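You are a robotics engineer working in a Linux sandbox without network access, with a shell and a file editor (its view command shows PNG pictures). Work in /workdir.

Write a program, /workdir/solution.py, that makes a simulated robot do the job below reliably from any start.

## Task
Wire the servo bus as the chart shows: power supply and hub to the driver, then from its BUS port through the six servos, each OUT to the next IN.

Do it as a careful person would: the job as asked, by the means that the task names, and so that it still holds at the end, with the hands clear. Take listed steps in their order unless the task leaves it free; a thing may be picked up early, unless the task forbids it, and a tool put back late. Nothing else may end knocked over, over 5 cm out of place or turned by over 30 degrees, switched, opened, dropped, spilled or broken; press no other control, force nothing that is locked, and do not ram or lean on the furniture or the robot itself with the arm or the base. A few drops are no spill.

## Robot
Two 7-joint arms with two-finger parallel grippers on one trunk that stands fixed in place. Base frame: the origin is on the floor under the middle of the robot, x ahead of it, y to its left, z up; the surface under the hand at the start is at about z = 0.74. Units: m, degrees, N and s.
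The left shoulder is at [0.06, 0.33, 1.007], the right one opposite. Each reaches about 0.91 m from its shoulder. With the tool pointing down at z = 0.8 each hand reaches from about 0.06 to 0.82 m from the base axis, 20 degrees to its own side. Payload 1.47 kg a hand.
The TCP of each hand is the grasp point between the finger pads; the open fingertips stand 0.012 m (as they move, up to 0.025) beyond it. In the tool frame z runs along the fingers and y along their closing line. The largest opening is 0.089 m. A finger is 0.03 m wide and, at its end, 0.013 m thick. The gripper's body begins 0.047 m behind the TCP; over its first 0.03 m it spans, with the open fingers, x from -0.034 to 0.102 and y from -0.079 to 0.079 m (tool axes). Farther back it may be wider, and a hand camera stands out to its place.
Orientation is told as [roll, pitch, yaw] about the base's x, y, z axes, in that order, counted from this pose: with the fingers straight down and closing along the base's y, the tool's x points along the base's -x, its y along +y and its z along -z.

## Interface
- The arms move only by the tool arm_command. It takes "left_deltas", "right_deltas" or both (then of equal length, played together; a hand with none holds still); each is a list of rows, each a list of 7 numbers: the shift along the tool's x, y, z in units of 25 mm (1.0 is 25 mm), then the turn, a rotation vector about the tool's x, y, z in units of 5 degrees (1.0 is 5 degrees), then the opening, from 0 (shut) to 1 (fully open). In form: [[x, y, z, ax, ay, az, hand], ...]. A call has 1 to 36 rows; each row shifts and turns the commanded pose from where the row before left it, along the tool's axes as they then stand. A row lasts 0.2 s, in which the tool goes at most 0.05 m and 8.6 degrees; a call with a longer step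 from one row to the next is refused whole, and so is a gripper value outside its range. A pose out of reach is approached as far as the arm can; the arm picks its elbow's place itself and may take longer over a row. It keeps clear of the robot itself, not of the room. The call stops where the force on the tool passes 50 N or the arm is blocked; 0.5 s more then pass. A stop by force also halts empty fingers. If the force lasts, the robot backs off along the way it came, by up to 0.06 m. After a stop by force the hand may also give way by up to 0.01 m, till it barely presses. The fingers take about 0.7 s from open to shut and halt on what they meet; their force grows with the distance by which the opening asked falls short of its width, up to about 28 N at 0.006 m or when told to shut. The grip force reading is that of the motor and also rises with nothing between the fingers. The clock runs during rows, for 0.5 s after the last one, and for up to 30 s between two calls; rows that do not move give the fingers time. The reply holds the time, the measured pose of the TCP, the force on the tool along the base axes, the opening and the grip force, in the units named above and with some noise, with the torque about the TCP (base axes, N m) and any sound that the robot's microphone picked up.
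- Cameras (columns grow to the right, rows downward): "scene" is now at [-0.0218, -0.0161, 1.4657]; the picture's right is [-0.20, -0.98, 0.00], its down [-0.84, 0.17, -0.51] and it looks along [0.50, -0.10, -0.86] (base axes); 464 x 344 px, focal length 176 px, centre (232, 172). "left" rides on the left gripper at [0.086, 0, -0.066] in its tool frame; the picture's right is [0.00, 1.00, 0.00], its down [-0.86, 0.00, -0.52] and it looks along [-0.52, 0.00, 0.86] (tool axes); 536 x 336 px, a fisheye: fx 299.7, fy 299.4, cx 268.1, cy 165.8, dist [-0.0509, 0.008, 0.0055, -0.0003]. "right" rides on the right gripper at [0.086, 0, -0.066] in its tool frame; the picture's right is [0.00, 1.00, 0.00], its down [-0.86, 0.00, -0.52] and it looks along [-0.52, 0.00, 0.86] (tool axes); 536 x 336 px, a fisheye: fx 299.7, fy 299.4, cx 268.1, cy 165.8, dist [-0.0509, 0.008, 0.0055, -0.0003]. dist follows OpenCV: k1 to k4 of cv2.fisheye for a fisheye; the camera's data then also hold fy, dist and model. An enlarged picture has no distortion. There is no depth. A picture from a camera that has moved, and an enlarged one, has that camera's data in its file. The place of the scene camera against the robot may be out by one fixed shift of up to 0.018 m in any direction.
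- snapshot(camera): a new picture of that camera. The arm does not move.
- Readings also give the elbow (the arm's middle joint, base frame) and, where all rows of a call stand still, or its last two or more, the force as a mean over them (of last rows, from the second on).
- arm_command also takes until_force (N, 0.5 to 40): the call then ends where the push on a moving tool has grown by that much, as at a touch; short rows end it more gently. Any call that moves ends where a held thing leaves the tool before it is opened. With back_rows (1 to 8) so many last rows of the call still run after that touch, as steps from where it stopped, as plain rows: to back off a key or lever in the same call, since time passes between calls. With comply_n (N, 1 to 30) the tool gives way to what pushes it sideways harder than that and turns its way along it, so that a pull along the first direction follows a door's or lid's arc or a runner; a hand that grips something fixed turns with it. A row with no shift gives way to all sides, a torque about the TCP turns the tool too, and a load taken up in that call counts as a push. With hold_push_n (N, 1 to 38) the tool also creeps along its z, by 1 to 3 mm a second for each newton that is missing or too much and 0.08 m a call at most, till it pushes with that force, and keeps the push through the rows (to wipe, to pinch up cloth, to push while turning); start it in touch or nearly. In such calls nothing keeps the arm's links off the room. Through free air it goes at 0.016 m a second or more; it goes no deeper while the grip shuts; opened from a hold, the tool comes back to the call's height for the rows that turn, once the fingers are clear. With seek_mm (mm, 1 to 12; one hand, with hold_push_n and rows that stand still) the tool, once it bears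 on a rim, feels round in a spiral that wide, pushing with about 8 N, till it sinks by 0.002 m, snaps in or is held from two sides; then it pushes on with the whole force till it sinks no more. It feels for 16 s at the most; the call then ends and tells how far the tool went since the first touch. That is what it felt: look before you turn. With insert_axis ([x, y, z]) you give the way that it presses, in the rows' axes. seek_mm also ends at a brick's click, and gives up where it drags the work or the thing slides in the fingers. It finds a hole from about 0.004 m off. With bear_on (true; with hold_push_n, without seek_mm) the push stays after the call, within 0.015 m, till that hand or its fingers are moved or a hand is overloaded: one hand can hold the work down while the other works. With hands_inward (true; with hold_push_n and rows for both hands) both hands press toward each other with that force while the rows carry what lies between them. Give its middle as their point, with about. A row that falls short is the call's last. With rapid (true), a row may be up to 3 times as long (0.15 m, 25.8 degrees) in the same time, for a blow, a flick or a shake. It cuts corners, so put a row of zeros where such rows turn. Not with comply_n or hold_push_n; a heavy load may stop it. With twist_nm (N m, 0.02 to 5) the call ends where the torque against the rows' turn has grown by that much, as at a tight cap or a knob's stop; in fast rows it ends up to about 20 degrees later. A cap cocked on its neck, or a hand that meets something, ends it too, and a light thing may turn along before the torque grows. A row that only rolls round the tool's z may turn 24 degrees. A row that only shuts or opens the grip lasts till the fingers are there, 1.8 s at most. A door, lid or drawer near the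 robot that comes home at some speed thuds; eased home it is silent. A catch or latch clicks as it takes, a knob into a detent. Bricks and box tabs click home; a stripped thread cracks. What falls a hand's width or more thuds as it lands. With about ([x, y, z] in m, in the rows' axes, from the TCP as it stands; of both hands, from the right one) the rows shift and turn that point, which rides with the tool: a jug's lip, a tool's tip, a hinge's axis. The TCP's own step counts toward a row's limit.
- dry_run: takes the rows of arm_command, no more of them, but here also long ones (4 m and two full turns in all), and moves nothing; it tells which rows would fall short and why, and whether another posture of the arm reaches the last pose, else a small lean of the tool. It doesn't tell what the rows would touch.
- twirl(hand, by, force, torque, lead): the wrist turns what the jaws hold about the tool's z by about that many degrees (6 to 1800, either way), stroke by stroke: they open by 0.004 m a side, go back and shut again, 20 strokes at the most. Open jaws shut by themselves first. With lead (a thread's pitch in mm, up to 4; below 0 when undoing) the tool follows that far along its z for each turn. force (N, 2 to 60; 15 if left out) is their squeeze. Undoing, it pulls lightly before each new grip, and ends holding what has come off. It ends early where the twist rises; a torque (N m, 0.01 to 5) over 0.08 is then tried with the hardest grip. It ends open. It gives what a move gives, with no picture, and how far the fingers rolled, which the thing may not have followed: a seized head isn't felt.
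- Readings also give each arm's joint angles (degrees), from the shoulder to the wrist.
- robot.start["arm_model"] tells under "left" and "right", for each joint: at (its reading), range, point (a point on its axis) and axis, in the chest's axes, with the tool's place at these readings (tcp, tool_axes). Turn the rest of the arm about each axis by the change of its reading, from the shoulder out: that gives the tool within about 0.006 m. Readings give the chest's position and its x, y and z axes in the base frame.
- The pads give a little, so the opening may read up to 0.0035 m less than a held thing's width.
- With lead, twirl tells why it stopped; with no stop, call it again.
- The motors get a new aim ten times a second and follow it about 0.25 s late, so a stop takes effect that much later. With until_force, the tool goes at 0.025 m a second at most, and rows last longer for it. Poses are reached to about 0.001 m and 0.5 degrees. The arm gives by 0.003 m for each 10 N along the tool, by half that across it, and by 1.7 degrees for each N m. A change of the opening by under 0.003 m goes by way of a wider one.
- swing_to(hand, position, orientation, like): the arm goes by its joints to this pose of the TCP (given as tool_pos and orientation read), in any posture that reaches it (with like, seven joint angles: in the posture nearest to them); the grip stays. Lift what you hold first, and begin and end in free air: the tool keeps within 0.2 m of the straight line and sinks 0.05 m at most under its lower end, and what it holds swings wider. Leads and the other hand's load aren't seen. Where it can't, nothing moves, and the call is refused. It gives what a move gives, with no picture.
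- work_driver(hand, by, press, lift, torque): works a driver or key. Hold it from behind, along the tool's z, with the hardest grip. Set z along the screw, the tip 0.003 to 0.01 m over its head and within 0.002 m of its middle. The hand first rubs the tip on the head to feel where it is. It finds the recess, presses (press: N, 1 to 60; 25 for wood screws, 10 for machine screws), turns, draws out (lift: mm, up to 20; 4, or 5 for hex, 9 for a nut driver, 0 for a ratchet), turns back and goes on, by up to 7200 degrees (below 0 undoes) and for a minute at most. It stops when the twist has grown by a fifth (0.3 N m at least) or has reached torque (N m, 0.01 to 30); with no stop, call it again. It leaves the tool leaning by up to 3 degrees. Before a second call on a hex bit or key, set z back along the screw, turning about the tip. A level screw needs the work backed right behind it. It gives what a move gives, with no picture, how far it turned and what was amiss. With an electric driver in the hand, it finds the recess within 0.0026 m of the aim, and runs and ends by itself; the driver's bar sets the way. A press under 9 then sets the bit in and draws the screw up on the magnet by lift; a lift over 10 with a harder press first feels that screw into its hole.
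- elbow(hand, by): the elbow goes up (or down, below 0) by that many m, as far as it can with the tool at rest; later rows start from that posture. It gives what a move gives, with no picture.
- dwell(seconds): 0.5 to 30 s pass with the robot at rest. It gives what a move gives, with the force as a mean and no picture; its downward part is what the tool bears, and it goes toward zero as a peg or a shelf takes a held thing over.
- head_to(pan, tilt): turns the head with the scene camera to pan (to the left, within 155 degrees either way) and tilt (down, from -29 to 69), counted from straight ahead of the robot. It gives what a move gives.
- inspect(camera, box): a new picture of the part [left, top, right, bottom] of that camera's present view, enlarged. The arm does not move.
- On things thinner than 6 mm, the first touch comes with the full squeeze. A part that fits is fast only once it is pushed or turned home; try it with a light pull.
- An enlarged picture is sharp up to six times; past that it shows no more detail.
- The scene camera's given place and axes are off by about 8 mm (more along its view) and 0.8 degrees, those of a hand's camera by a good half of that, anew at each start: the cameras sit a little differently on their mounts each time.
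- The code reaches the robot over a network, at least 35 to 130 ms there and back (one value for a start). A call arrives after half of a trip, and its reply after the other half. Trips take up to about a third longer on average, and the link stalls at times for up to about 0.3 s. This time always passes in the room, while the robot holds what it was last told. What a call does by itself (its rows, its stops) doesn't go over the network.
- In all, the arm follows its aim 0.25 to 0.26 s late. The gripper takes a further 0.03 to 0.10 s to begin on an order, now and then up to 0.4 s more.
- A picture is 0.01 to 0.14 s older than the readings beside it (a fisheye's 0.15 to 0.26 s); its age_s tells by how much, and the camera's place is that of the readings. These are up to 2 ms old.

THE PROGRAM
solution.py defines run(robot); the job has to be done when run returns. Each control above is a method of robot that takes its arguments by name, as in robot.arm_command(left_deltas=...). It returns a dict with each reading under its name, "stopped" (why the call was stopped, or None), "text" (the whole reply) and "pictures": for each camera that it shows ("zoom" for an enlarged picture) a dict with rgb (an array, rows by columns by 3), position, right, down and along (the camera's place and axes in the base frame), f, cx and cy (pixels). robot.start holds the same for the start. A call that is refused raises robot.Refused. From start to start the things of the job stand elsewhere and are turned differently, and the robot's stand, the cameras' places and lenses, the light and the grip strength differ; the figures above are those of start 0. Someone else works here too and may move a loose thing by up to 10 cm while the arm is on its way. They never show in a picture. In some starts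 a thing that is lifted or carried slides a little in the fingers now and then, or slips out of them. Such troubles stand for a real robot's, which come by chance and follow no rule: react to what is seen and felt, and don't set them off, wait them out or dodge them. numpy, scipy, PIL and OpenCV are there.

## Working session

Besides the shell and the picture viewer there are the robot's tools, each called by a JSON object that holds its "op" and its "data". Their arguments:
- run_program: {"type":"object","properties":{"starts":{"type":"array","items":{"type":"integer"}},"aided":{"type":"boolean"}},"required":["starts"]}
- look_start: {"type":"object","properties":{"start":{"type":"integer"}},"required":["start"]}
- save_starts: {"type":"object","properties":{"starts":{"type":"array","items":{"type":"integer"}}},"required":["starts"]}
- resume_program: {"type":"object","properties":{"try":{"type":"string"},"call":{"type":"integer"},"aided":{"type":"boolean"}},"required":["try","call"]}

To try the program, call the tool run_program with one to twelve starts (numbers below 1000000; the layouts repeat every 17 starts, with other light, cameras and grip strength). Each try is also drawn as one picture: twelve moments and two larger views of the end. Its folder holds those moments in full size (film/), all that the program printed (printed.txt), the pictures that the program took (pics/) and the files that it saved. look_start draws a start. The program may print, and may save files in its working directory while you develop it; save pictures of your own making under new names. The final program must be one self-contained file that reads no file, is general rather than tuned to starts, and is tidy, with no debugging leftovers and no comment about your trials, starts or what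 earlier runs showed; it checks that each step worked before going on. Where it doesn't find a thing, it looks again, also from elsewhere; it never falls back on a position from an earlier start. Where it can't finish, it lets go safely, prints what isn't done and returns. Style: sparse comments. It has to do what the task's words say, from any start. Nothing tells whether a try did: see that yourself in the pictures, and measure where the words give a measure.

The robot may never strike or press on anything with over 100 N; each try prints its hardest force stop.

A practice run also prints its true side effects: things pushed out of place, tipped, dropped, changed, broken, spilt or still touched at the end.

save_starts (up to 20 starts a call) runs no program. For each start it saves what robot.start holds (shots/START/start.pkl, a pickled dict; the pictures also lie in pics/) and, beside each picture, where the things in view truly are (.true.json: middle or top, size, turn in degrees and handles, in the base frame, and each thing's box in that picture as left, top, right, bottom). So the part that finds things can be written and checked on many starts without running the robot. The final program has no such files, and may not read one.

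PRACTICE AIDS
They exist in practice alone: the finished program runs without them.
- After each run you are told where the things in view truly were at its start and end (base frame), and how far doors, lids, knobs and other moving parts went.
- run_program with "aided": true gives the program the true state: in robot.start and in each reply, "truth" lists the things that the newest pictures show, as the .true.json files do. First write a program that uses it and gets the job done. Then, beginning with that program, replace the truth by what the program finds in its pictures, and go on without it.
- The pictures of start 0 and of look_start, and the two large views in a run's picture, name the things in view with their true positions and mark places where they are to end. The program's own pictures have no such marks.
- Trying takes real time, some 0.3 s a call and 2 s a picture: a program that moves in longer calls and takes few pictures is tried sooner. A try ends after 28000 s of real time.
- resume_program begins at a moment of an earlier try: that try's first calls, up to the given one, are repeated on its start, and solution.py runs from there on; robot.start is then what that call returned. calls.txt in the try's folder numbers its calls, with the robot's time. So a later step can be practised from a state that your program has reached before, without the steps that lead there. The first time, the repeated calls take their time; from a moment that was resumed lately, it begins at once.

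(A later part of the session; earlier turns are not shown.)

```bash
cd /workdir && cat src/c_vision.py
```

```text
def ramp(x, low, high):
    return np.clip((x - low) / (high - low), 0, 1).astype(np.float32)


def ring(x, width, height, radius):
    corners = [(1, 1), (-1, 1), (-1, -1), (1, -1)]
    return [[x, sy * (width / 2 - radius) + radius * np.cos(a), sz * (height / 2 - radius) + radius * np.sin(a)]
            for k, (sy, sz) in enumerate(corners) for a in np.radians(90 * k + np.array([0, 30, 60, 90]))]


def disc(x, radius):
    return ring(x, 2 * radius, 2 * radius, radius)


def plug_parts(kind):
    """Nose, body, strain relief and cable stub as convex point sets: x along the plug, from the body's middle."""
    (w, h, r), (length, *nose) = BODIES[kind], NOSES[kind]
    half, edge = BODY_LENGTH / 2, 0.5 * r
    body = [ring(s * (half - edge), w, h, r) + ring(s * half, w - 2 * edge, h - 2 * edge, r - edge) for s in (-1, 1)]
    return [np.array(ring(half, *nose) + ring(half + length, *nose)), np.vstack(body),
            np.array(disc(-half, 0.0041) + disc(-TAIL, 0.0026)), np.array(disc(-TAIL, 0.0018) + disc(-TAIL - 0.005, 0.0018))]


PARTS = {kind: plug_parts(kind) for kind in BODIES}


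class Plug:
    def __init__(self, kind, p, R, score=0.0, port=None):
        self.kind, self.p, self.R, self.score, self.port = kind, np.array(p, float), R, score, port
        self.mate, self.path, self.reverse, self.doubt, self.side = None, None, None, 0.0, 1

    @property
    def yaw(self):
        return float(np.degrees(np.arctan2(self.R[1, 0], self.R[0, 0])))

    @property
    def tilt(self):
        return float(-np.degrees(np.arcsin(self.R[2, 0])))

    @property
    def tip(self):
        return self.point(BODY_LENGTH / 2 + NOSES[self.kind][0])

    def point(self, ahead):
        return self.p + ahead * self.R[:, 0]

    def lies_as(self, other, within=0.005):
        return np.linalg.norm(self.p - other.p) < within and abs(wrap(self.yaw - other.yaw)) < 12

    def outline(self, picture, spacing=0.0007):
        """Visible edge points in the plug's frame, their outward normals in the picture, and which lie on the silhouette."""
        parts, hulls, found = PARTS[self.kind], [], []
        for k, part in enumerate(parts):
            uv = picture.project(self.p + part @ self.R.T).astype(np.float32)
            order = cv2.convexHull(uv, returnPoints=False)[:, 0]
            hulls.append(uv[order])
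            loop = np.r_[order, order[0]]
            edges = np.diff(uv[loop], axis=0)
            along = np.r_[0, np.cumsum(np.linalg.norm(edges, axis=1))]
            at = np.arange(0, along[-1], spacing * picture.f / np.linalg.norm(self.p - picture.position))
            points = np.stack([np.interp(at, along, c) for c in part[loop].T], -1)
            normals = unit(edges[np.searchsorted(along, at, side="right") - 1, ::-1] * [1, -1])
            found += [(k, point, normal) for point, normal in zip(points, normals) if point[0] > -TAIL - 0.004 and (k or not self.port)]
        eye, keep = (picture.position - self.p) @ self.R[:, 0], []
        for (k, point, normal), (u, v) in zip(found, picture.project(self.p + np.array([f[1] for f in found]) @ self.R.T)):
            within = [j for j, hull in enumerate(hulls) if j != k and cv2.pointPolygonTest(hull, (float(u), float(v)), False) >= 0]
            if not any((eye < parts[min(j, k)][:, 0].min()) == (j > k) for j in within):
                keep.append((point, normal, not within and k < 3))
        return tuple(map(np.array, zip(*keep)))


def refine(picture, plug, spread, flanks=1.0):
    """Fits the plug's outline to the picture's edges.
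    `spread`: likely errors along the line of sight, sideways and across both (m); of roll, tilt and yaw (deg)."""
    sight = unit(plug.p - picture.position)
    side = unit(plug.R[:, 1] - sight * (sight @ plug.R[:, 1]))
    frame = np.c_[sight, side, np.cross(sight, side)]
    prior = np.r_[spread[:3], np.radians(spread[3:])]
    scale = picture.f / np.linalg.norm(plug.p - picture.position)
    colours = log_colours(picture.rgb)
    top = plug.p + np.array([[[x, y, 0.006] for x in np.linspace(-0.008, 0.008, 9)] for y in (-0.003, 0, 0.003)]) @ plug.R.T
    off = colours - np.median(picture.sample(top, colours)[0], axis=(0, 1))
    light = off.mean(2, keepdims=True)
    alike = np.exp(-(light[..., 0] / 0.7) ** 2 - ((off - light) ** 2).sum(2) / (0.45 if plug.kind == "usb" else 0.2) ** 2)
    layers = np.dstack([colours, alike]).astype(np.float32)
    reach = np.r_[prior[:3], prior[3:] * [0.007, 0.012, 0.015]]
    random = np.random.default_rng(0)
    tries = np.vstack([np.zeros(6), 1.2 * random.standard_normal((5000, 6))])

    def posed(v):
        return plug.p + (v[..., :3] * prior[:3]) @ frame.T, plug.R @ turn(v[..., 3:] * prior[3:])

    for blur, survivors in ((6e-4, 200), (5e-4, 150), (4e-4, 100), (3e-4, 60), (2.5e-4, 30), (2e-4, 15), (2e-4, 8), (2e-4, 8)):
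        image = cv2.GaussianBlur(layers, (0, 0), max(0.7, 0.7 * blur * scale))
        points, normals, outer = Plug(plug.kind, *posed(tries[0]), port=plug.port).outline(picture)
        weights = np.where(abs(points[:, 1]) > BODIES[plug.kind][0] / 2 - 0.0004, flanks, 1.0)
        p, R = posed(tries)
        pixels = picture.project(p[:, None] + points @ R.transpose(0, 2, 1)).astype(np.float32)
        step = (max(1.0, blur * scale) * normals).astype(np.float32)
        jump = np.subtract(*(cv2.remap(image, pixels + s, None, cv2.INTER_LINEAR, borderMode=cv2.BORDER_REPLICATE) for s in (-step, step)))
        edge = np.linalg.norm(jump[..., :3], axis=-1)
        fits = (edge / (edge + 0.12) + 0.3 * outer * jump[..., 3]) @ weights / weights.sum()
        order = np.argsort(0.006 * (tries ** 2).sum(1) - fits)[:survivors]
        best = tries[order]
        noise = np.minimum(0.7 * blur / reach, 0.5) * random.standard_normal((1500, 6)) * random.uniform(0.2, 1.5, (1500, 1))
        tries = np.vstack([best, best[random.integers(0, survivors, 1500)] + noise])
    return Plug(plug.kind, *posed(best[0]), float(fits[order[0]]), plug.port)


def covered(picture, plug):
    """The share of the plug's top that something else hides."""
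    width, height, _ = BODIES[plug.kind]
    x, y = np.mgrid[-0.017:0.0091:0.0005, -1:1.01:0.1]
    body = x > -0.0095
    top = np.stack([x, y * np.where(body, width / 2 - 0.0018, 0.0012), np.where(x > -0.011, height / 2, 0.003)], -1)
    colours = picture.sample(plug.p + top @ plug.R.T, log_colours(cv2.GaussianBlur(picture.rgb, (0, 0), 1.0)))[0]
    off = colours - np.median(colours[body], axis=0)
    light = off.mean(2)
    return float(np.mean((np.linalg.norm(off - light[..., None], axis=2) > 0.27) | (light < -0.85)))


def colour_maps(colours):
    """How much each pixel looks like each kind's plug and cable, from its log colour against the table's."""
    r, g, b = np.moveaxis(colours, -1, 0)
    blue, red = ramp(b - r, 0.6, 1.1), ramp(r - g, 0.12, 0.38)
    white = ramp(b - r, 0.06, 0.24) * ramp(g, -0.4, -0.15) * (1 - blue)
    black = ramp(-g, 0.35, 0.7) * ramp(b - r, -0.15, 0.1) * (1 - blue) * (1 - red)
    return {"servo": (white, red), "usb": (blue, ramp(b - r, 0.45, 0.85)), "power": (black, np.minimum(1.4 * black, 1))}


class Board:
    """A picture laid flat on the table in front of the rail."""

    def __init__(self, picture, rail, low, high, res, hidden=()):
        self.picture, self.table, self.z, self.res = picture, rail.table, rail.table + 0.006, res
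        self.low = np.array(low[:2], float)
        x, y = np.mgrid[low[0]:high[0]:res, low[1]:high[1]:res]
        self.grid = np.stack([x, y, np.full_like(x, self.z)], -1)
        cover = np.zeros(picture.rgb.shape[:2], np.uint8)
        for points in hidden:
            cv2.fillConvexPoly(cover, cv2.convexHull(picture.project(points).astype(np.int32)), 255)
        self.rgb, seen = picture.sample(self.grid)
        self.seen = seen & (picture.sample(self.grid, cover)[0] == 0)
        colours = log_colours(self.rgb)
        table = self.seen & (x < rail.origin[0] - 0.005)
        warm = table & (colours[..., 0] - colours[..., 2] > 0.15)
        colours -= np.median(colours[warm if warm.sum() > 50 else table | ~table.any()], axis=0)
        wood = (table & (np.ptp(colours, axis=2) < 0.12) & (colours[..., 1] > -0.7)).astype(np.float32)
        shade, share = (cv2.blur(m, (int(0.03 / res),) * 2) for m in (colours[..., 1] * wood, wood))
        self.maps = colour_maps(colours - (shade / (share + 0.02))[..., None])
        self.on_table = self.seen & (x < rail.origin[0] + 0.003)
        self.clutter = np.max([m for pair in self.maps.values() for m in pair], axis=0) * self.seen

    def cells(self, xy):
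        return (np.asarray(xy)[..., :2] - self.low) / self.res

    def read(self, image, xy, outside=0.0):
        cells = np.moveaxis(self.cells(xy), -1, 0)
        return map_coordinates(image, cells, order=1, cval=outside, prefilter=False)

    def area(self, image, plug, along, across):
        """The marked area (mm^2) in two strips, one to each side of the plug's axis."""
        x, y = np.mgrid[along[0]:along[1]:0.001, across[0] + 0.00025:across[1]:0.0005]
        spots = np.stack([np.r_[x, x], np.r_[y, -y], 0 * np.r_[x, x]], -1) @ euler(0, 0, plug.yaw).T + plug.p
        return float(self.read(image, spots).sum() * 0.5)

    def beside(self, plug, gap=0.005):
        """How much lies where the fingers would come down."""
        half = BODIES[plug.kind][0] / 2
        return self.area(self.clutter, plug, (-0.023, 0.009), (half + 0.002, half + gap + 0.009))

    def outside(self, outlines):
        """Each cell's distance from these outlines, negative within them."""
        mask = np.ones(self.seen.shape, np.uint8)
        for outline in outlines:
            cv2.fillConvexPoly(mask, cv2.convexHull(self.cells(outline)[:, ::-1].astype(np.int32)), 0)
        return np.subtract(*(cv2.distanceTransform(m, cv2.DIST_L2, 5).clip(0, 999) for m in (mask, 1 - mask))) * self.res

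    def flatten(self, points):
        rays = points - self.picture.position
        return points + rays * (self.z - points[..., 2:]) / rays[..., 2:]

    def stencils(self, plug, size):
        """Weights for the plug's shape and for the stub of cable behind it."""
        def draw(points):
            cells = (self.flatten(plug.p + points @ plug.R.T) - plug.p)[:, 1::-1] / self.res + size
            image = np.zeros((2 * size + 1,) * 2, np.uint8)
            return cv2.fillConvexPoly(image, cv2.convexHull((cells * 16).astype(np.int32)), 1, shift=4)

        def grown(image, by):
            return cv2.dilate(image, cv2.getStructuringElement(cv2.MORPH_ELLIPSE, (2 * round(by / self.res) + 1,) * 2))

        nose, body, cone = map(draw, PARTS[plug.kind][:3])
        stub = draw(np.array(disc(-TAIL - 0.001, 0.001) + disc(-TAIL - 0.011, 0.001)))
        inside = (body | cone | nose if plug.kind == "servo" else body | cone).astype(np.float32)
        border = (grown(body | cone | nose, 0.003) > (body | cone | nose | grown(stub, 0.002))).astype(np.float32)
        return inside / inside.sum() - border / border.sum(), stub.astype(np.float32) / int(stub.sum())

    def match(self, kind, near, span, yaws):
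        """The best flat-lying plug within `span` of a place."""
        size, span = int(0.036 / self.res), int(span / self.res)
        middle = np.round(self.cells(near))
        patches = [cv2.getRectSubPix(m * self.seen, (2 * (size + span) + 1,) * 2, (float(middle[1]), float(middle[0])))
                   for m in self.maps[kind]]
        centre, best = np.r_[self.low + middle * self.res, self.table + BODIES[kind][1] / 2], None
        for yaw in yaws:
            plug = Plug(kind, centre, euler(0, 0, yaw))
            shape, stub = (cv2.matchTemplate(p, s, cv2.TM_CCORR) for p, s in zip(patches, self.stencils(plug, size)))
            scores = 0.8 * shape + 0.2 * stub
            cell = np.unravel_index(scores.argmax(), scores.shape)
            if best is None or scores[cell] > best.score:
                best = Plug(kind, centre + np.r_[np.array(cell) - span, 0] * self.res, plug.R, float(scores[cell]))
        return best

    def plugs(self, kind, seated=()):
        blobs = cv2.GaussianBlur(self.maps[kind][0] * self.on_table, (0, 0), 0.004 / self.res)
        blobs -= cv2.GaussianBlur(self.maps[kind][0] * self.on_table, (0, 0), 0.02 / self.res)
        tops = (blobs > 0.3) & (blobs >= cv2.dilate(blobs, np.ones((int(0.012 / self.res),) * 2))) & self.on_table
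        found = []
        for cell in sorted(map(tuple, np.argwhere(tops)), key=lambda c: -blobs[c])[:40]:
            plug = self.match(kind, self.grid[cell], 0.009, range(0, 360, 12))
            found.append(self.match(kind, plug.p, 0.003, plug.yaw + np.arange(-8, 9, 2)))
        taken, plugs = [self.flatten(s.point(-0.004)) for s in seated], []
        for plug in sorted(found, key=lambda f: -f.score):
            if plug.score > 0.5 and all(np.linalg.norm((plug.p - t)[:2]) > 0.0125 for t in taken):
                reverse = self.match(kind, plug.p, 0.004, plug.yaw + np.arange(172, 189, 4))
                plug.reverse = reverse if reverse.score > plug.score - 0.09 else None
                plugs.append(plug)
                taken.append(plug.p)
        return plugs

    def trace(self, plugs, start):
        """Follows the cable from one plug; gives cost and path for each plug that it can end in."""
        ds, bends = 0.004, np.radians([-36, -25, -16, -9, -4, 0, 4, 9, 16, 25, 36])
        cable = self.maps[start.kind][1]
        miss = np.where(self.seen, np.minimum(1 - 1.2 * cv2.GaussianBlur(cable, (0, 0), 0.0007 / self.res), 1 - 0.6 * self.clutter).clip(0), 0.4)
        tails = np.array([self.flatten(p.point(-TAIL))[:2] for p in plugs])
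        heads = unit(np.array([self.flatten(p.point(0))[:2] for p in plugs]) - tails)
        me = plugs.index(start)
        paths, cost, bend = tails[me][None, None], np.zeros(1), np.zeros(1)
        angle, ends = np.array([np.arctan2(-heads[me, 1], -heads[me, 0])]), {}
        for step in range(int((CABLES[start.kind] + 0.06) / ds)):
            angles = angle[:, None] + bends
            strides = ds * np.stack([np.cos(angles), np.sin(angles)], -1)
            places = paths[:, None, -1] + strides
            costs = (cost[:, None] + self.read(miss, places, 0.4) + 0.5 * self.read(miss, places - strides / 2, 0.4)
                     + (bends / 0.7) ** 2 + ((bends - bend[:, None]) / 0.5) ** 2).ravel()
            order = np.argsort(costs)
            keys = np.c_[places.reshape(-1, 2) / 0.0012, angles.ravel() / 0.12].round().astype(np.int64) @ [1 << 40, 1 << 20, 1]
            order = order[np.sort(np.unique(keys[order], return_index=True)[1])][:500]
            parent = order // len(bends)
            paths = np.concatenate([paths[parent], places.reshape(-1, 1, 2)[order]], 1)
            cost, angle, bend = costs[order], angles.ravel()[order], bends[order % len(bends)]
            gaps = np.linalg.norm(paths[:, None, -1] - tails, axis=-1)
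            askew = 1 - np.stack([np.cos(angle), np.sin(angle)], -1) @ heads.T
            length = (step + 1) * ds
            if step == 25:
                start.path = paths[0]
            totals = cost[:, None] + (gaps / 0.003) ** 2 + 8 * askew + ((length - CABLES[start.kind]) / 0.014) ** 2
            for k in np.flatnonzero(gaps.min(0) < 0.007):
                i = totals[:, k].argmin()
                if k != me and totals[i, k] < ends.get(plugs[k], (np.inf,))[0]:
                    ends[plugs[k]] = (float(totals[i, k]), paths[i])
        return ends

    def pair(self, plugs, earlier=()):
        """Sets each plug's mate, path and side, and as doubt how nearly another pairing fits as well.
        Pairs that lie as they did among the `earlier` plugs are favoured."""
        readings = {p: [p] + [p.reverse] * bool(p.reverse) for p in plugs}
        every = [r for p in plugs for r in readings[p]]
        ends, alone = {r: self.trace(every, r) for r in every}, 15.0

        @functools.lru_cache(None)
        def link(first, second):
            options = [(np.inf,)]
            for a, b in itertools.product(readings[first], readings[second]):
                known = max([1 - e.doubt for e in earlier if e.mate and e.lies_as(a) and e.mate.lies_as(b)], default=0)
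                extra = 30 * (first.score - a.score + second.score - b.score) - 8 * known
                options += [(ends[x][y][0] + extra, a, b, ends[x][y][1][::way]) for x, y, way in ((a, b, 1), (b, a, -1)) if y in ends[x]]
            return min(options, key=lambda o: o[0])

        @functools.lru_cache(None)
        def pairings(rest):
            if not rest:
                return [(0.0, ())]
            a, options = rest[0], [(alone + c, pairs) for c, pairs in pairings(rest[1:])]
            for b in rest[1:]:
                if link(a, b)[0] < 2 * alone:
                    options += [(link(a, b)[0] + c, pairs + ((a, b),)) for c, pairs in pairings(tuple(p for p in rest[1:] if p is not b))]
            return sorted(options, key=lambda o: o[0])[:30]

        options = pairings(tuple(plugs))
        for a, b in options[0][1]:
            margin = min([c for c, pairs in options if (a, b) not in pairs], default=np.inf) - options[0][0]
            cost, read_a, read_b, path = link(a, b)
            a.p, a.R, b.p, b.R = read_a.p, read_a.R, read_b.p, read_b.R
            steps = np.diff(path, axis=0)
            headings = np.degrees(np.unwrap(np.arctan2(steps[:, 1], steps[:, 0])))
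            a.side = 1 if headings[-1] - headings[0] + a.yaw - b.yaw > 0 else -1
            a.mate, a.path, b.mate, b.path, b.side = b, path, a, path[::-1], -a.side
            a.doubt = b.doubt = float(np.exp(-margin / 2))
            note("pair", a.port or a.p[:2] * 1000, a.yaw, b.port or b.p[:2] * 1000, b.yaw, "cost", cost, "len", len(path) * 4 - 4, "margin", margin)  #dbg
```

```bash
cd /workdir && cat src/d_layout.py src/dev.py build.sh
```

```text
LOOP_DEPTHS = {"power": 0.145, "usb": 0.165, "servo": 0.125}


def relu(x):
    return np.maximum(x, 0)


def kind_of(link):
    return PORTS[link[0]][0]


class Bench:
    """What is known of the wiring so far."""

    def __init__(self, rail):
        self.rail, self.seated, self.loops, self.tried = rail, set(), {}, []

    def wired(self):
        return [link for link in LINKS if self.seated.issuperset(link)]

    def in_port(self, name):
        return Plug(PORTS[name][0], self.rail.port(name) - AHEAD * BODY_LENGTH / 2, np.eye(3), 1.0, name)

    def middle(self, link):
        return float(np.mean([self.rail.port(n)[1] for n in link]))

    def loop(self, link):
        """The outline of the link's lead: as seen, or else as it is likely to hang."""
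        a, b = (self.rail.port(n)[:2] for n in link)
        if link in self.loops and link in self.wired():
            return np.vstack([a, b, self.loops[link]])
        t = np.linspace(0.01, np.pi - 0.01, 20)[:, None]
        return np.vstack([a, b, (a + b) / 2 + (a - b) / 2 * np.cos(t) - [1, 0] * (0.03 + (LOOP_DEPTHS[kind_of(link)] - 0.03) * np.sin(t) ** 0.7)])

    def overhang(self, plug, names, length=0.036):
        """The distance from the fingers round this plug to what stands `length` out of these ports."""
        if not names:
            return np.inf
        points = np.array([self.rail.port(n) - d * AHEAD for n in names for d in np.linspace(0, length, 12)])
        x, y, _ = ((points - plug.p) @ euler(0, 0, plug.yaw)).T
        return float(np.hypot(relu(abs(x + 0.007) - 0.015), relu(abs(y) - 0.033)).min() - 0.007)

    def blocked(self, plug):
        return self.overhang(plug, self.seated) < 0.001

    def tries(self, plug):
        return sum(plug.kind == t.kind and plug.lies_as(t, 0.008) for t in self.tried)


class Survey:
    """What one overview shows, and which move is best on it."""

    def __init__(self, bench, board, links, earlier):
        self.bench, self.board, self.face = bench, board, bench.rail.origin[0]
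        self.fixed = {n: bench.in_port(n) for link in links for n in link if n in bench.seated}
        self.loose = []
        for kind in BODIES:
            missing = sum(n not in bench.seated for link in LINKS for n in link if kind_of(link) == kind)
            plugs = board.plugs(kind, [bench.in_port(n) for n in bench.seated])[:missing] if missing else []
            ends = [p for p in self.fixed.values() if p.kind == kind] + plugs
            board.pair(ends, earlier)
            if kind != "servo" and len(ends) == 2 and not ends[0].mate and min(p.score for p in ends) > 0.56:
                for a, b in (ends, ends[::-1]):
                    a.mate, a.side = b, 1 if a.p[1] > b.p[1] else -1
            self.loose += [p for p in plugs if p.mate or p.score > 0.62]
        for link in links:
            if self.joined(link) and len(self.fixed[link[0]].path) > 30:
                bench.loops[link] = self.raised(self.fixed[link[0]])
        self.wired = board.outside([bench.loop(link) for link in bench.wired()])
        spots = board.grid[::12, ::12, :2].reshape(-1, 2)
        depth, along = self.face - spots[:, 0], spots[:, 1] - bench.rail.origin[1]
        self.spots = spots[(depth > 0.04) & (depth < 0.21) & (along < 0.3) & (along > -0.66)]
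        debug_board(self)  #dbg

    def joined(self, link):
        return all(n in self.fixed for n in link) and self.fixed[link[0]].mate is self.fixed[link[1]]

    def raised(self, plug):
        """A wired lead's path, allowing for how high it hangs."""
        eye, sag = self.board.picture.position, 0.008 if plug.kind == "servo" else 0.028
        rise = PORT_HEIGHT - 0.006 - sag * np.sin(np.linspace(0, np.pi, len(plug.path)))[:, None] ** 2
        return plug.path + (eye[:2] - plug.path) * rise / (eye[2] - self.board.z)

    def margin(self, plug, field):
        return float(self.board.read(field, np.array([plug.point(x) for x in (-0.022, -0.008, 0.006, 0.018)]), 1.0).min())

    def trapped(self, plug):
        """Whether the plug cannot be lifted without taking a plugged-in cable along."""
        if self.bench.blocked(plug) or self.margin(plug, self.wired) < 0.008:
            return True
        hanging = [self.raised(p)[:len(p.path) - 15] for p in self.fixed.values() if p.mate and not p.mate.port]
        return any(np.linalg.norm(path - plug.point(x)[:2], axis=1).min() < 0.011 for path in hanging for x in (-0.018, -0.005, 0.008))

    def intruders(self, link, lead=()):
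        zone = self.board.outside([self.bench.loop(link)])
        return [p for p in self.loose if p not in lead and (self.margin(p, zone) < 0.02 or self.bench.overhang(p, link, 0.045) < 0.002)]

    def awkward(self, plug):
        return (0.04 * self.trapped(plug) + 0.02 * self.bench.tries(plug) + 0.0001 * min(self.board.beside(plug), 150)
                + 0.1 * min(covered(self.board.picture, plug), 0.2))

    def lead_for(self, link):
        """The loose plugs that are to go into this link's ports, the left one first."""
        bench = self.bench
        for name in link:
            if name in bench.seated:
                mate = self.fixed[name].mate
                return (mate,) if mate and not mate.port else None
        inside, options = self.intruders(link), []
        for plug in self.loose:
            if plug.kind == kind_of(link) and plug.mate and not plug.mate.port and plug.side > 0:
                lead = (plug, plug.mate)
                way = np.mean([np.linalg.norm(p.p - bench.in_port(n).p) for p, n in zip(lead, link)])
                left = (plug.p[1] + plug.mate.p[1]) / 2 - bench.middle(link)
                cost = 0.2 * way - 0.25 * min(left, 0.05) + 0.1 * plug.doubt + sum(self.awkward(p) - 0.03 * (p in inside) for p in lead)
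                options.append((cost, lead))
        return min(options, key=lambda o: o[0])[1] if options else None

    def first_plug(self, lead, link):
        """The plug and port to begin with, such that the other plug stays free; None if the lead lies badly for both."""
        options = []
        for (plug, name), mate in zip(zip(lead, link), lead[::-1]):
            port = self.bench.in_port(name).p
            apart = np.linalg.norm((mate.p - port)[:2])
            place = port + (mate.p - port) * min(1, (0.62 * CABLES[plug.kind] + 0.02) / apart)
            place[0] += 0.15 * relu(min(port[0] - plug.p[0], port[0] - place[0]))
            after = Plug(plug.kind, place, mate.R)
            if (plug.side * (port[1] - place[1]) > 0.02 and self.bench.overhang(after, [name]) > 0.002
                    and self.margin(after, self.wired) > (0.02 if plug.side > 0 else 0.055)):
                crowd = relu(0.05 - self.board.read(self.room(plug), place[None] - [0, 0.02 * plug.side, 0], 1.0)[0])
                options.append((self.awkward(plug) + 0.5 * crowd + 0.005 * (plug.side < 0), plug, name))
        return min(options, key=lambda o: o[0])[1:] if options else None

    def room(self, plug):
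        """Each cell's distance from everything but this plug's lead."""
        board = self.board
        clutter = (((board.clutter > 0.4) | ~board.seen) & (board.grid[..., 0] > self.face - 0.275)).astype(np.uint8)
        for p in filter(None, (plug, plug.mate)):
            for line, width in ((board.flatten(np.array([p.point(-TAIL), p.tip])), 20), (p.path, 9)):
                cv2.polylines(clutter, [board.cells(line)[:, ::-1].astype(np.int32)], False, 0, width)
        return cv2.distanceTransform(1 - clutter, cv2.DIST_L2, 3) * board.res

    def spot_costs(self, plug, links):
        """What it costs to lay the plug at each spot, which should be clear of these links' loops."""
        read, spots, room = self.board.read, self.spots, self.room(plug)
        zone = self.board.outside([self.bench.loop(link) for link in links])
        travel = np.linalg.norm(spots - plug.p[:2], axis=1)
        way = plug.p[:2] + np.linspace(0.1, 1, 40)[:, None, None] * (spots - plug.p[:2])
        behind = spots - np.linspace(0.03, 0.11, 12)[:, None, None] * [1, 0]
        clear = np.minimum(read(zone, spots + [0.018, 0], 1.0), read(zone, spots - [0.02, 0], 1.0))
        return (0.003 + 0.04 * travel + relu(0.03 - read(room, spots - [0.005, 0])) + 0.02 * (read(room, behind) < 0.006).mean(0)
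                + 0.4 * travel * (read(room, way) < 0.005).mean(0) + 5 * relu(np.where(spots[:, 0] > self.face - 0.08, 0.05, 0.03) - clear))

    def lying_at(self, plug, spot):
        return Plug(plug.kind, np.r_[spot, self.bench.rail.table + BODIES[plug.kind][1] / 2], np.eye(3))

    def free_spot(self, plug):
        costs = self.spot_costs(plug, self.bench.wired()) + (self.spots[:, 0] > self.face - 0.075)
        if plug.mate:
            apart = self.spots - plug.mate.p[:2]
            costs += relu(np.linalg.norm(apart, axis=1) - 0.65 * CABLES[plug.kind]) + relu(0.045 - plug.side * apart[:, 1])
        return self.lying_at(plug, self.spots[costs.argmin()])

    def staging_spot(self, plug, link):
        """Where the lead's right plug should lie while its left one is plugged in."""
        x, y = self.spots.T
        far = np.linalg.norm(self.spots - plug.p[:2], axis=1) > 0.12
        costs = (self.spot_costs(plug, self.bench.wired()) + 0.3 * abs(y - self.bench.rail.port(link[1])[1] + 0.015) + (x > self.face - 0.08)
                 + 0.5 * far * relu(x - self.face + 0.165) + relu(y - plug.mate.p[1] + 0.045))
        return self.lying_at(plug, self.spots[costs.argmin()])

    def clearing_move(self, plug, link, inside):
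        """The cost of laying this plug's lead clear of the link's loop, and the plug and spot to begin with."""
        bench = self.bench
        later = [other for other in LINKS[LINKS.index(link) + 1:] if kind_of(other) == plug.kind] or [link]
        links = bench.wired() + LINKS[:max(LINKS.index(later[0]), LINKS.index(link) + 1)]
        lead = sorted([plug] + [plug.mate] * bool(plug.mate and not plug.mate.port), key=lambda p: -p.side)
        places, costs = [], []
        for p in lead:
            goal = bench.middle(later[0]) - 0.025 + 0.024 * p.side
            places.append(np.vstack([p.p[:2], self.spots]))
            costs.append(np.r_[1.0 * (p in inside), self.spot_costs(p, links)] + 0.03 * abs(places[-1][:, 1] - goal))
        if len(lead) == 1:
            k = 1 + costs[0][1:].argmin()
            return costs[0][k] + 0.03 + self.awkward(plug), plug, self.lying_at(plug, places[0][k])
        apart = places[0][:, None] - places[1]
        total = (costs[0][:, None] + costs[1] + 5 * relu(0.042 - apart[..., 1]) + 0.05 * relu(apart[..., 1] - 0.06) + 0.03 * abs(apart[..., 0])
                 + 5 * relu(np.linalg.norm(apart, axis=2) - 0.55 * CABLES[plug.kind]))
        total[0, 0] = np.inf
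        i, j = np.unravel_index(total.argmin(), total.shape)
        moves = [(min(apart[a, b, 1], 0.05) - self.awkward(lead[n]), lead[n], places[n][k]) for n, k, a, b in ((0, i, i, 0), (1, j, 0, j)) if k]
        _, first, spot = max(moves, key=lambda m: m[0])
        return total[i, j] + self.awkward(first), first, self.lying_at(first, spot)

    def towing_moves(self, plug):
        """Pieces of the plug's cable that can be pinched, the best first, each with the pull that frees the plug."""
        board, bench, path, options = self.board, self.bench, plug.path, []
        lengths = np.linalg.norm(self.spots - plug.p[:2], axis=1)
        costs = self.spot_costs(plug, bench.wired()) + (lengths < 0.04) + (self.spots[:, 0] > self.face - 0.075)
        for i in range(3, min(len(path) - 3, 36)):
            away = unit(path[i + 3] - path[i - 3])
            if away @ plug.R[:2, 0] > 0.4:
                break
            R = euler(0, 0, (np.degrees(np.arctan2(away[1], away[0])) + 90) % 180 - 90)
            piece = Plug(plug.kind, np.r_[path[i], board.z] + 0.007 * R[:, 0], R)
            pulls = self.spots - plug.p[:2]
            total = costs + (0.01 + 0.002 * i) * (1 - unit(pulls) @ away) + relu(self.face - 0.28 - path[i, 0] - pulls[:, 0])
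            crowd = board.area(board.clutter, piece, (-0.024, 0.010), (0.0045, 0.018))
            cost = 0.0002 * crowd + 0.0005 * i + 0.00005 * abs(piece.yaw) + 0.03 * bench.tries(piece) + 3 * relu(0.02 - self.margin(piece, self.wired))
            if not bench.blocked(piece):
                options.append((cost + total.min(), piece, pulls[total.argmin()]))
        return [o[1:] for o in sorted(options, key=lambda o: o[0])]


import pickle as _pickle, time as _time, traceback as _tb
_T0 = [_time.time()]
_ROB = [None]
def note(*a):
    def f(x):
        if isinstance(x, (float, np.floating)): return f"{x:.4g}"
        if isinstance(x, (np.ndarray, list, tuple)): return "[" + " ".join(f(y) for y in x) + "]"
        return str(x)
    r = _ROB[0]
    print(f"#{r.n if r else 0}/p{r.np if r else 0} {_time.time() - _T0[0]:.0f}s", *[f(x) for x in a], flush=True)
def draw_board(B,plugs,scale=1):
    im=np.ascontiguousarray(B.rgb[...,::-1]).copy(); im[~B.seen]//=3
    im=cv2.resize(im,None,fx=scale,fy=scale,interpolation=cv2.INTER_CUBIC)
    P=lambda xy:((B.cells(xy)[...,::-1]+0.5)*scale*16).astype(np.int32)
    for p in plugs:
        pts=np.array([[.011,.0065,0],[.02,0,0],[.011,-.0065,0],[-.011,-.0065,0],[-.011,.0065,0]])
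        cv2.polylines(im,[P(B.flatten(p.p+pts@p.R.T))],True,(0,255,0) if p.mate else (255,0,255),1,cv2.LINE_AA,4)
        if p.path is not None and (p.side>0 or not p.mate): [cv2.circle(im,tuple(int(c) for c in q),10,(255,255,0),-1,cv2.LINE_AA,4) for q in P(p.path)[::2]]
    im=im[::-1,::-1].copy()
    for p in plugs:
        u,v=np.array(im.shape[1::-1])-P(B.flatten(p.p))//16
        cv2.putText(im,f"{p.score*100:.0f}",(int(u)+8,int(v)),0,0.35,(0,0,0),1,cv2.LINE_AA)
    return im
def draw_fit(pic,plug,im=None,col=(0,255,0)):
    im=np.ascontiguousarray(pic.rgb[...,::-1]).copy() if im is None else im
    pts,n,_=plug.outline(pic); uv=pic.project(plug.p+pts@plug.R.T)
    for (u,v),k in zip(uv,n): cv2.circle(im,(int(u*16),int(v*16)),20,col,-1,cv2.LINE_AA,4)
    return im
def _save(tag, im):
    r = _ROB[0]; cv2.imwrite(f"d{r.n if r else 0:04d}_{tag}.jpg", im, [cv2.IMWRITE_JPEG_QUALITY, 90])
def debug_board(view):
    im = draw_board(view.board, list(view.fixed.values()) + view.loose)
    im[(abs(view.wired - 0.008) < 0.0005)[::-1, ::-1]] = (0, 200, 255)
    _save("board", im)
def debug_fit(picture, plug, name=""): _save(name.replace(" ", "") + ("seat" if name else "fit"), draw_fit(picture, plug)[::-1, ::-1])
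class _Recorder:
    def __init__(self, robot):
        self._r, self.start, self.Refused, self.log, self.n, self.np = robot, robot.start, robot.Refused, [], 0, 0
        self.log.append(("start", {}, robot.start))
    def __getattr__(self, name):
        def call(**kw):
            try:
                r = getattr(self._r, name)(**kw)
            except self.Refused as e:
                self.log.append((name, kw, {"refused": str(e)})); note("REFUSED", name, str(e)); raise
            self.n += 1
            s = dict(r); s["pictures"] = {}
            for c, p in r["pictures"].items():
                self.np += 1
                s["pictures"][c] = dict(p, rgb=cv2.imencode(".png", p["rgb"])[1])
            self.log.append((name, kw, s))
            return r
        return call
_run = run
def run(robot):
    rec = _Recorder(robot); _ROB[0] = rec; _T0[0] = _time.time()
    try:
        _run(rec)
    except Exception:
        print("CRASH"); print(_tb.format_exc())
    finally:
        _pickle.dump(rec.log, open("log.pkl", "wb"))
        print(" " * 3000)
#!/bin/bash
# usage: build.sh parts...   (dev build)
cd /workdir; cat "$@" src/dev.py > solution.py; python3 -c "import ast;ast.parse(open('solution.py').read())"
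```

```bash
cd /workdir && sed -n 1,300p src/e_job.py
```

```text
HOVER = 0.10
STAND_OFF = 0.010
LOW_CARRY = 0.024
HIGH_CARRY = PORT_HEIGHT + 0.02


def grasp_pose(plug, pitch, tips):
    """The tool's pose round a plug, with the pads just behind the body's front and their lowest corner at height `tips`."""
    s, c = np.sin(np.radians(-pitch)), np.cos(np.radians(pitch))
    heading = euler(0, 0, plug.yaw)
    p = plug.p + heading[:, 0] * (0.008 - FINGER_REACH * s - 0.015 * c)
    p[2] = tips + FINGER_REACH * c + 0.015 * abs(s)
    return p, tool_axes(0, pitch, plug.yaw)


class Hold:
    """How a plug sits in the tool frame."""

    def __init__(self, plug, pose):
        self.kind, self.p, self.R = plug.kind, pose[1].T @ (plug.p - pose[0]), pose[1].T @ plug.R

    def plug(self, pose):
        return Plug(self.kind, pose[0] + pose[1] @ self.p, pose[1] @ self.R)

    def pose(self, tip, yaw=0.0):
        """The tool's pose that puts the level plug's tip there."""
        pitch = np.clip(-Plug(self.kind, self.p, DOWN @ self.R).tilt, -30, 3)
        R = tool_axes(0, pitch, yaw)
        return tip - self.plug((np.zeros(3), R)).tip, R


class Job:
    def __init__(self, robot):
        self.rig, self.rail, self.bench, self.active = Rig(robot), None, None, None
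        self.view, self.earlier, self.sounds_known = None, [], 0

    # Moving about

    def rest(self, hand, wound=1):
        return np.array([0.36, 0.40 * SIDE[hand], 1.10]), tool_axes(yaw=10 * wound * SIDE[hand])

    def wound(self, hand):
        return 1 if self.rig.state[hand + "_joint angles"][6] < 0 else -1

    def route(self, hand, p, R):
        """Up, across and down."""
        (here, axes), level = self.rig.aim[hand], self.rail.table + HOVER
        stops = [(np.r_[here[:2], level], axes)] if here[2] < level - 0.002 else []
        return stops + ([(np.r_[p[:2], level], R)] if p[2] < level - 0.002 else []) + [(p, R)]

    def park(self, hand):
        joint = self.rig.state[hand + "_joint angles"][6]
        yaw = self.rig.state[hand + "_orientation"][2]
        wound = self.wound(hand) if abs(joint) > 90 or abs(yaw) < 30 else np.sign(yaw * SIDE[hand])
        self.rig.follow({hand: self.route(hand, *self.rest(hand, wound))})
        if self.active == hand:
            self.active = None

    def use(self, hand):
        if self.active not in (None, hand):
            self.park(self.active)
        self.active = hand

    def rewind(self, hand, wound):
        self.park(hand)
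        self.active = hand
        p, _ = self.rest(hand)
        try:
            self.rig.call("swing_to", hand=hand, position=p.tolist(), orientation=[0, 0, 10 * wound * SIDE[hand]], like=POSTURES[wound])
        except self.rig.robot.Refused:
            return
        self.rig.aim[hand] = self.rig.pose(hand)
        note("rewound", hand, wound, self.rig.state[hand + "_joint angles"])  #dbg

    def ready(self, hand, stops, rewind):
        """Whether the hand can go through these poses, if need be from another posture."""
        self.use(hand)
        if self.rig.reaches(hand, self.route(hand, *stops[0]) + stops[1:]):
            return True
        if not rewind:
            return False
        outward = SIDE[hand] * np.degrees(np.arctan2(-stops[0][1][1, 0], -stops[0][1][0, 0]))
        for wound in (-1,) if outward < -50 else (1,) if outward > 40 else (-self.wound(hand), self.wound(hand)):
            self.rewind(hand, wound)
            if self.ready(hand, stops, False):
                return True
        return False

    def go(self, hand, p, R, **options):
        return self.rig.follow({hand: self.route(hand, p, R)}, **options)

    def hands_for(self, y):
        first = self.active if self.active and SIDE[self.active] * y > -0.04 else "left" if y > 0 else "right"
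        return sorted(HANDS, key=lambda h: h != first)

    # Finding the rail

    def find_rail(self):
        rig = self.rig
        rig.width = dict.fromkeys(HANDS, FULL_OPEN)
        rig.follow({h: [self.rest(h, self.wound(h))] for h in HANDS})
        for head in (None, (0, 50), (25, 50), (-25, 50), (0, 35), (0, 65)):
            if head:
                rig.call("head_to", pan=head[0], tilt=head[1])
            guess = find_driver(rig.snapshot("scene"))
            if guess is not None:
                self.rail = Rail(rig, guess)
                self.bench = Bench(self.rail)
                if self.calibrate("left", "driver USB", 95):
                    break
                self.park("left")
        else:
            raise Trouble("the driver was not found")
        self.feel_table("left")
        name = min((n for n in PORTS if n.startswith("servo")), key=lambda n: abs(self.rail.port(n)[1] + 0.2))
        if not (self.calibrate("right", name, 60) or self.calibrate("right", name, 80)):
            raise Trouble("the servos' ports were not found")

    def calibrate(self, hand, name, half):
        """Looks at one device's ports from several sides."""
        rig, rail, seen = self.rig, self.rail, 0
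        views = [(-20, 0, -0.08, 0.10, 0.028), (-35, 25, -0.07, 0.08, 0.018), (-30, -20, -0.07, 0.08, 0.012),
                 (-3, -15, -0.055, 0.09, 0.012), (-8, 30, -0.06, 0.09, 0.008), (-20, 0, -0.055, 0.04, 0.005)]
        for pitch, yaw, x, z, span in views:
            names = rail.group(name)
            target = np.mean([rail.port(n) for n in names], 0)
            poses = [(target - R @ [x, 0, z], R) for R in (tool_axes(0, pitch, k * yaw * SIDE[hand]) for k in (1, 0.5, 0, -0.6))]
            self.use(hand)
            pose = next((pose for pose in poses if rig.reaches(hand, [pose])), None)
            if pose is None and not seen and self.ready(hand, poses[:1], True):
                pose = poses[0]
            if pose and rig.move(hand, *pose, settle=5):
                seen += rail.observe(hand, rig.zoom(hand, target, half), names, span if seen else 0.028)
        return seen >= 4

    def feel_table(self, hand):
        rig, rail = self.rig, self.rail
        board = self.overview(rail.port("hub USB")[1], hand)
        room = cv2.distanceTransform(((board.clutter < 0.5) & board.on_table).astype(np.uint8), cv2.DIST_L2, 3) * board.res
        score = np.minimum(room, 0.05) - 0.1 * np.linalg.norm((board.grid - rail.port("hub USB") + 0.12 * AHEAD)[..., :2], axis=-1)
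        score[board.grid[..., 0] > rail.origin[0] - 0.07] = -1
        spot = board.grid[np.unravel_index(score.argmax(), score.shape)]
        rig.width[hand] = 0.015
        above = (np.r_[spot[:2], rail.table + FINGER_REACH + 0.012], tool_axes())
        if self.ready(hand, [above], True) and self.go(hand, *above, settle=4):
            if not rig.shift(hand, -0.02 * UP, step=0.001, until_force=3):
                level = rig.pose(hand)[0][2] - FINGER_REACH + 0.0001 * max(rig.force(hand)[2], 0)
                note("table", level, rail.table)  #dbg
                if abs(level - rail.table) < 0.0035:
                    rail.felt = level
                    rail.fit()

    # Looking at the leads

    def overview(self, y, hand=None, back=0.0):
        rig, rail = self.rig, self.rail
        for hand in [hand] if hand else self.hands_for(y):
            rig.width[hand] = FULL_OPEN
            for pitch, aside in ((16, 0), (12, 0), (8, 0.02), (4, 0.04), (0, 0.07), (-4, 0.1)):
                R = tool_axes(0, pitch, 0)
                eye = np.array([rail.origin[0] - 0.215 - back - 0.004 * (16 - pitch), y + aside * SIDE[hand], rail.table + 0.355])
                p = eye - R @ rig.lens[hand][1]
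                if rig.stretch(hand, p, R) < FULL_STRETCH:
                    break
            if self.ready(hand, [(p, R)], True) and self.go(hand, p, R, settle=3):
                face = rail.origin[0]
                return Board(rig.snapshot(hand), rail, [face - 0.36, y - 0.27], [face + 0.03, y + 0.27], 0.001, rig.fingers(hand))
        raise Trouble("no hand gets a view of the leads")

    def survey(self, link, y=None, back=0.0):
        """Looks at the leads before this link's ports, or elsewhere along the rail; traces the link before it too."""
        links = LINKS[max(LINKS.index(link) - 1, 0):LINKS.index(link) + 2]
        view = Survey(self.bench, self.overview(self.bench.middle(link) if y is None else y, back=back), links, self.earlier)
        self.earlier = view.loose
        return view

    # Handling a plug

    def carry_route(self, start, hold, goal, height):
        level = self.rail.table + height
        p, R = hold.pose(goal.tip, goal.yaw)
        return [(start[0] + UP * (level - hold.plug(start).p[2]), start[1]), (p + UP * (level - goal.tip[2]), R), (p, R)]

    def before_port(self, name):
        plug = self.bench.in_port(name)
        return Plug(plug.kind, plug.p - (NOSES[plug.kind][0] + STAND_OFF) * AHEAD, plug.R, port=name)

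    def plan(self, plug, goal):
        """A hand and a pitch with which the plug can be taken and brought to the goal."""
        rig, rail, options = self.rig, self.rail, []
        for hand in self.hands_for((plug.p[1] + 2 * goal.p[1]) / 3):
            for pitch in (0, -4, -8, -12, -16):
                p, R = grasp_pose(plug, pitch, plug.p[2] - 0.003)
                hold = Hold(plug, (p, R))
                stops = [(np.r_[p[:2], rail.table + HOVER], R), (p, R), *self.carry_route((p, R), hold, goal, HIGH_CARRY)]
                if goal.port:
                    stops.append(hold.pose(rail.port(goal.port) + 0.012 * AHEAD))
                if max(rig.stretch(hand, *s) for s in stops) < FULL_STRETCH and min(rail.clearance(*s, 0.022) for s in stops[:3]) > 0.0005:
                    options.append((hand, pitch, stops))
                    break
        options.sort(key=lambda o: o[1] < -8)
        for rewind in (False, True):
            for hand, pitch, stops in options:
                if self.ready(hand, stops, rewind):
                    return hand, pitch
        return None

    def close_look(self, hand, plug):
        rig = self.rig
        picture = rig.zoom(hand, plug.p, 75)
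        board = Board(picture, self.rail, plug.p - 0.055, plug.p + 0.055, 0.0004, rig.fingers(hand))
        found = board.match(plug.kind, plug.p, 0.01, plug.yaw + np.arange(-16, 17, 4))
        fitted = refine(picture, found, [0.0015, 0.001, 0.0015, 6, 6, 3])
        note("close", found.p * 1000, found.yaw, found.score, "fit", (fitted.p - found.p) * 1000, np.degrees(rotvec_of(found.R.T @ fitted.R)), fitted.score, "covered", covered(picture, fitted), "beside", board.beside(fitted))  #dbg
        debug_fit(picture, fitted)  #dbg
        return (fitted, board) if found.score > 0.5 else (None, board)

    def grip_plug(self, hand, plug, p, R, slack):
        """Comes down round the plug and shuts the fingers. Returns how it sits in the hand."""
        rig = self.rig
        rig.follow({hand: [(np.r_[p[:2], self.rail.table + HOVER - 0.01], R), (np.r_[p[:2], self.rail.table + 0.075], R)]}, settle=0)
        rig.move(hand, p, R, step=0.005, until_force=3.5)
        if rig.pose(hand)[0][2] - p[2] > slack:
            return None
        if rig.state["stopped"]:
            rig.shift(hand, 0.001 * UP)
        rig.grip(hand, 0.0)
        if not self.holding(hand, plug.kind):
            rig.grip(hand, min(rig.opening(hand) + 0.006, 0.03))
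            return None
        p, R = rig.pose(hand)
        level = Plug(plug.kind, plug.p - R[:, 1] * (R[:, 1] @ (plug.p - p)), euler(0, plug.tilt, rig.state[hand + "_orientation"][2]))
        return Hold(level, (p, R))

    def take(self, hand, plug, pitch):
        """Looks at a loose plug from close by and grips it, with no other cable between the fingers."""
        rig, rail = self.rig, self.rail
        rig.width[hand] = 0.026
        p, R = grasp_pose(plug, pitch, rail.table)
        if not self.go(hand, np.r_[p[:2], rail.table + HOVER], R, settle=3):
            return None
        plug, board = self.close_look(hand, plug)
        if plug is None or self.bench.blocked(plug) or (covered(board.picture, plug) > 0.035 and self.bench.tries(plug) < 2):
            return None
        plug.R = plug.R @ euler(0, -2.5, 0)
        gap = next((g for g in (0.005, 0.0035, 0.0025) if board.beside(plug, g) < 8), None)
        rig.width[hand], tips = BODIES[plug.kind][0] + 2 * (gap or 0.0035), 0.003 if gap else 0.0048
        p, R = grasp_pose(plug, pitch + (max(plug.tilt, -12) if plug.tilt < -6 else 0), rail.table + tips)
        hold = self.grip_plug(hand, plug, p, R, 0.0075 - tips)
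        if hold and gap != 0.005:
            rig.shift(hand, 0.016 * UP, step=0.005, until_force=4)
            hold, good, _ = self.check_hold(hand, hold)
            if not good:
                self.set_down(hand)
                return None
        return hold

    def holding(self, hand, kind):
        return -0.0025 < self.rig.opening(hand) - BODIES[kind][0] < 0.0015

    def carry(self, hand, hold, goal, height=HIGH_CARRY):
        """Brings the plug to the goal, or until its cable catches on something."""
        rig = self.rig
        *across, last = self.carry_route(rig.aim[hand], hold, goal, height)
        if not rig.follow({hand: across}, step=0.005, settle=0, until_force=4):
            return False
        return rig.move(hand, *last, step=0.005, settle=3, until_force=4) or not goal.port

    def check_hold(self, hand, hold):
        """How the plug really sits in the hand, and whether it is held alone."""
        rig = self.rig
        expected = hold.plug(rig.pose(hand))
        picture = rig.zoom(hand, expected.point(0.005), 55)
        plug = refine(picture, expected, [0.001, 0.001, 0.003, 0.5, 7, 0.5], flanks=0.0)
        note("hold", hold.p * 1000, "->", Hold(plug, rig.pose(hand)).p * 1000, "tilt", expected.tilt, plug.tilt, plug.score, "covered", covered(picture, plug))  #dbg
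        debug_fit(picture, plug)  #dbg
        good = self.holding(hand, hold.kind) and plug.score > 0.55 and covered(picture, plug) < 0.08
        return Hold(plug, rig.pose(hand)), good, picture

    def push_home(self, hand, hold, port, seek=False):
        """Pushes the plug into the port. It is fast if it snapped, or if it stands a light pull."""
        rig, nose, since = self.rig, NOSES[hold.kind][0], len(self.rig.sounds)

        def depth():
            return (hold.plug(rig.pose(hand)).tip - port)[0]

        rig.shift(hand, (nose - depth() + 0.012) * AHEAD, step=0.002, until_force=15)
        note("pushed", (hold.plug(rig.pose(hand)).tip - port) * 1000, "of", nose * 1000)  #dbg
        if seek and not rig.heard("snap", since) and depth() < nose - 0.001:
            rig.call("arm_command", **{hand + "_deltas": [[0.0] * 7] * 3}, hold_push_n=15, seek_mm=4,
                     insert_axis=(rig.pose(hand)[1].T @ AHEAD).tolist())
            rig.aim[hand] = rig.pose(hand)
            note("sought", (hold.plug(rig.pose(hand)).tip - port) * 1000, rig.state["stopped"])  #dbg
        if rig.heard("snap", since):
            return True
        if depth() > nose - 0.0015:
            rig.shift(hand, -0.005 * AHEAD, step=0.0005, until_force=3.5)
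            note("pulled", depth() * 1000, rig.state["stopped"])  #dbg
```

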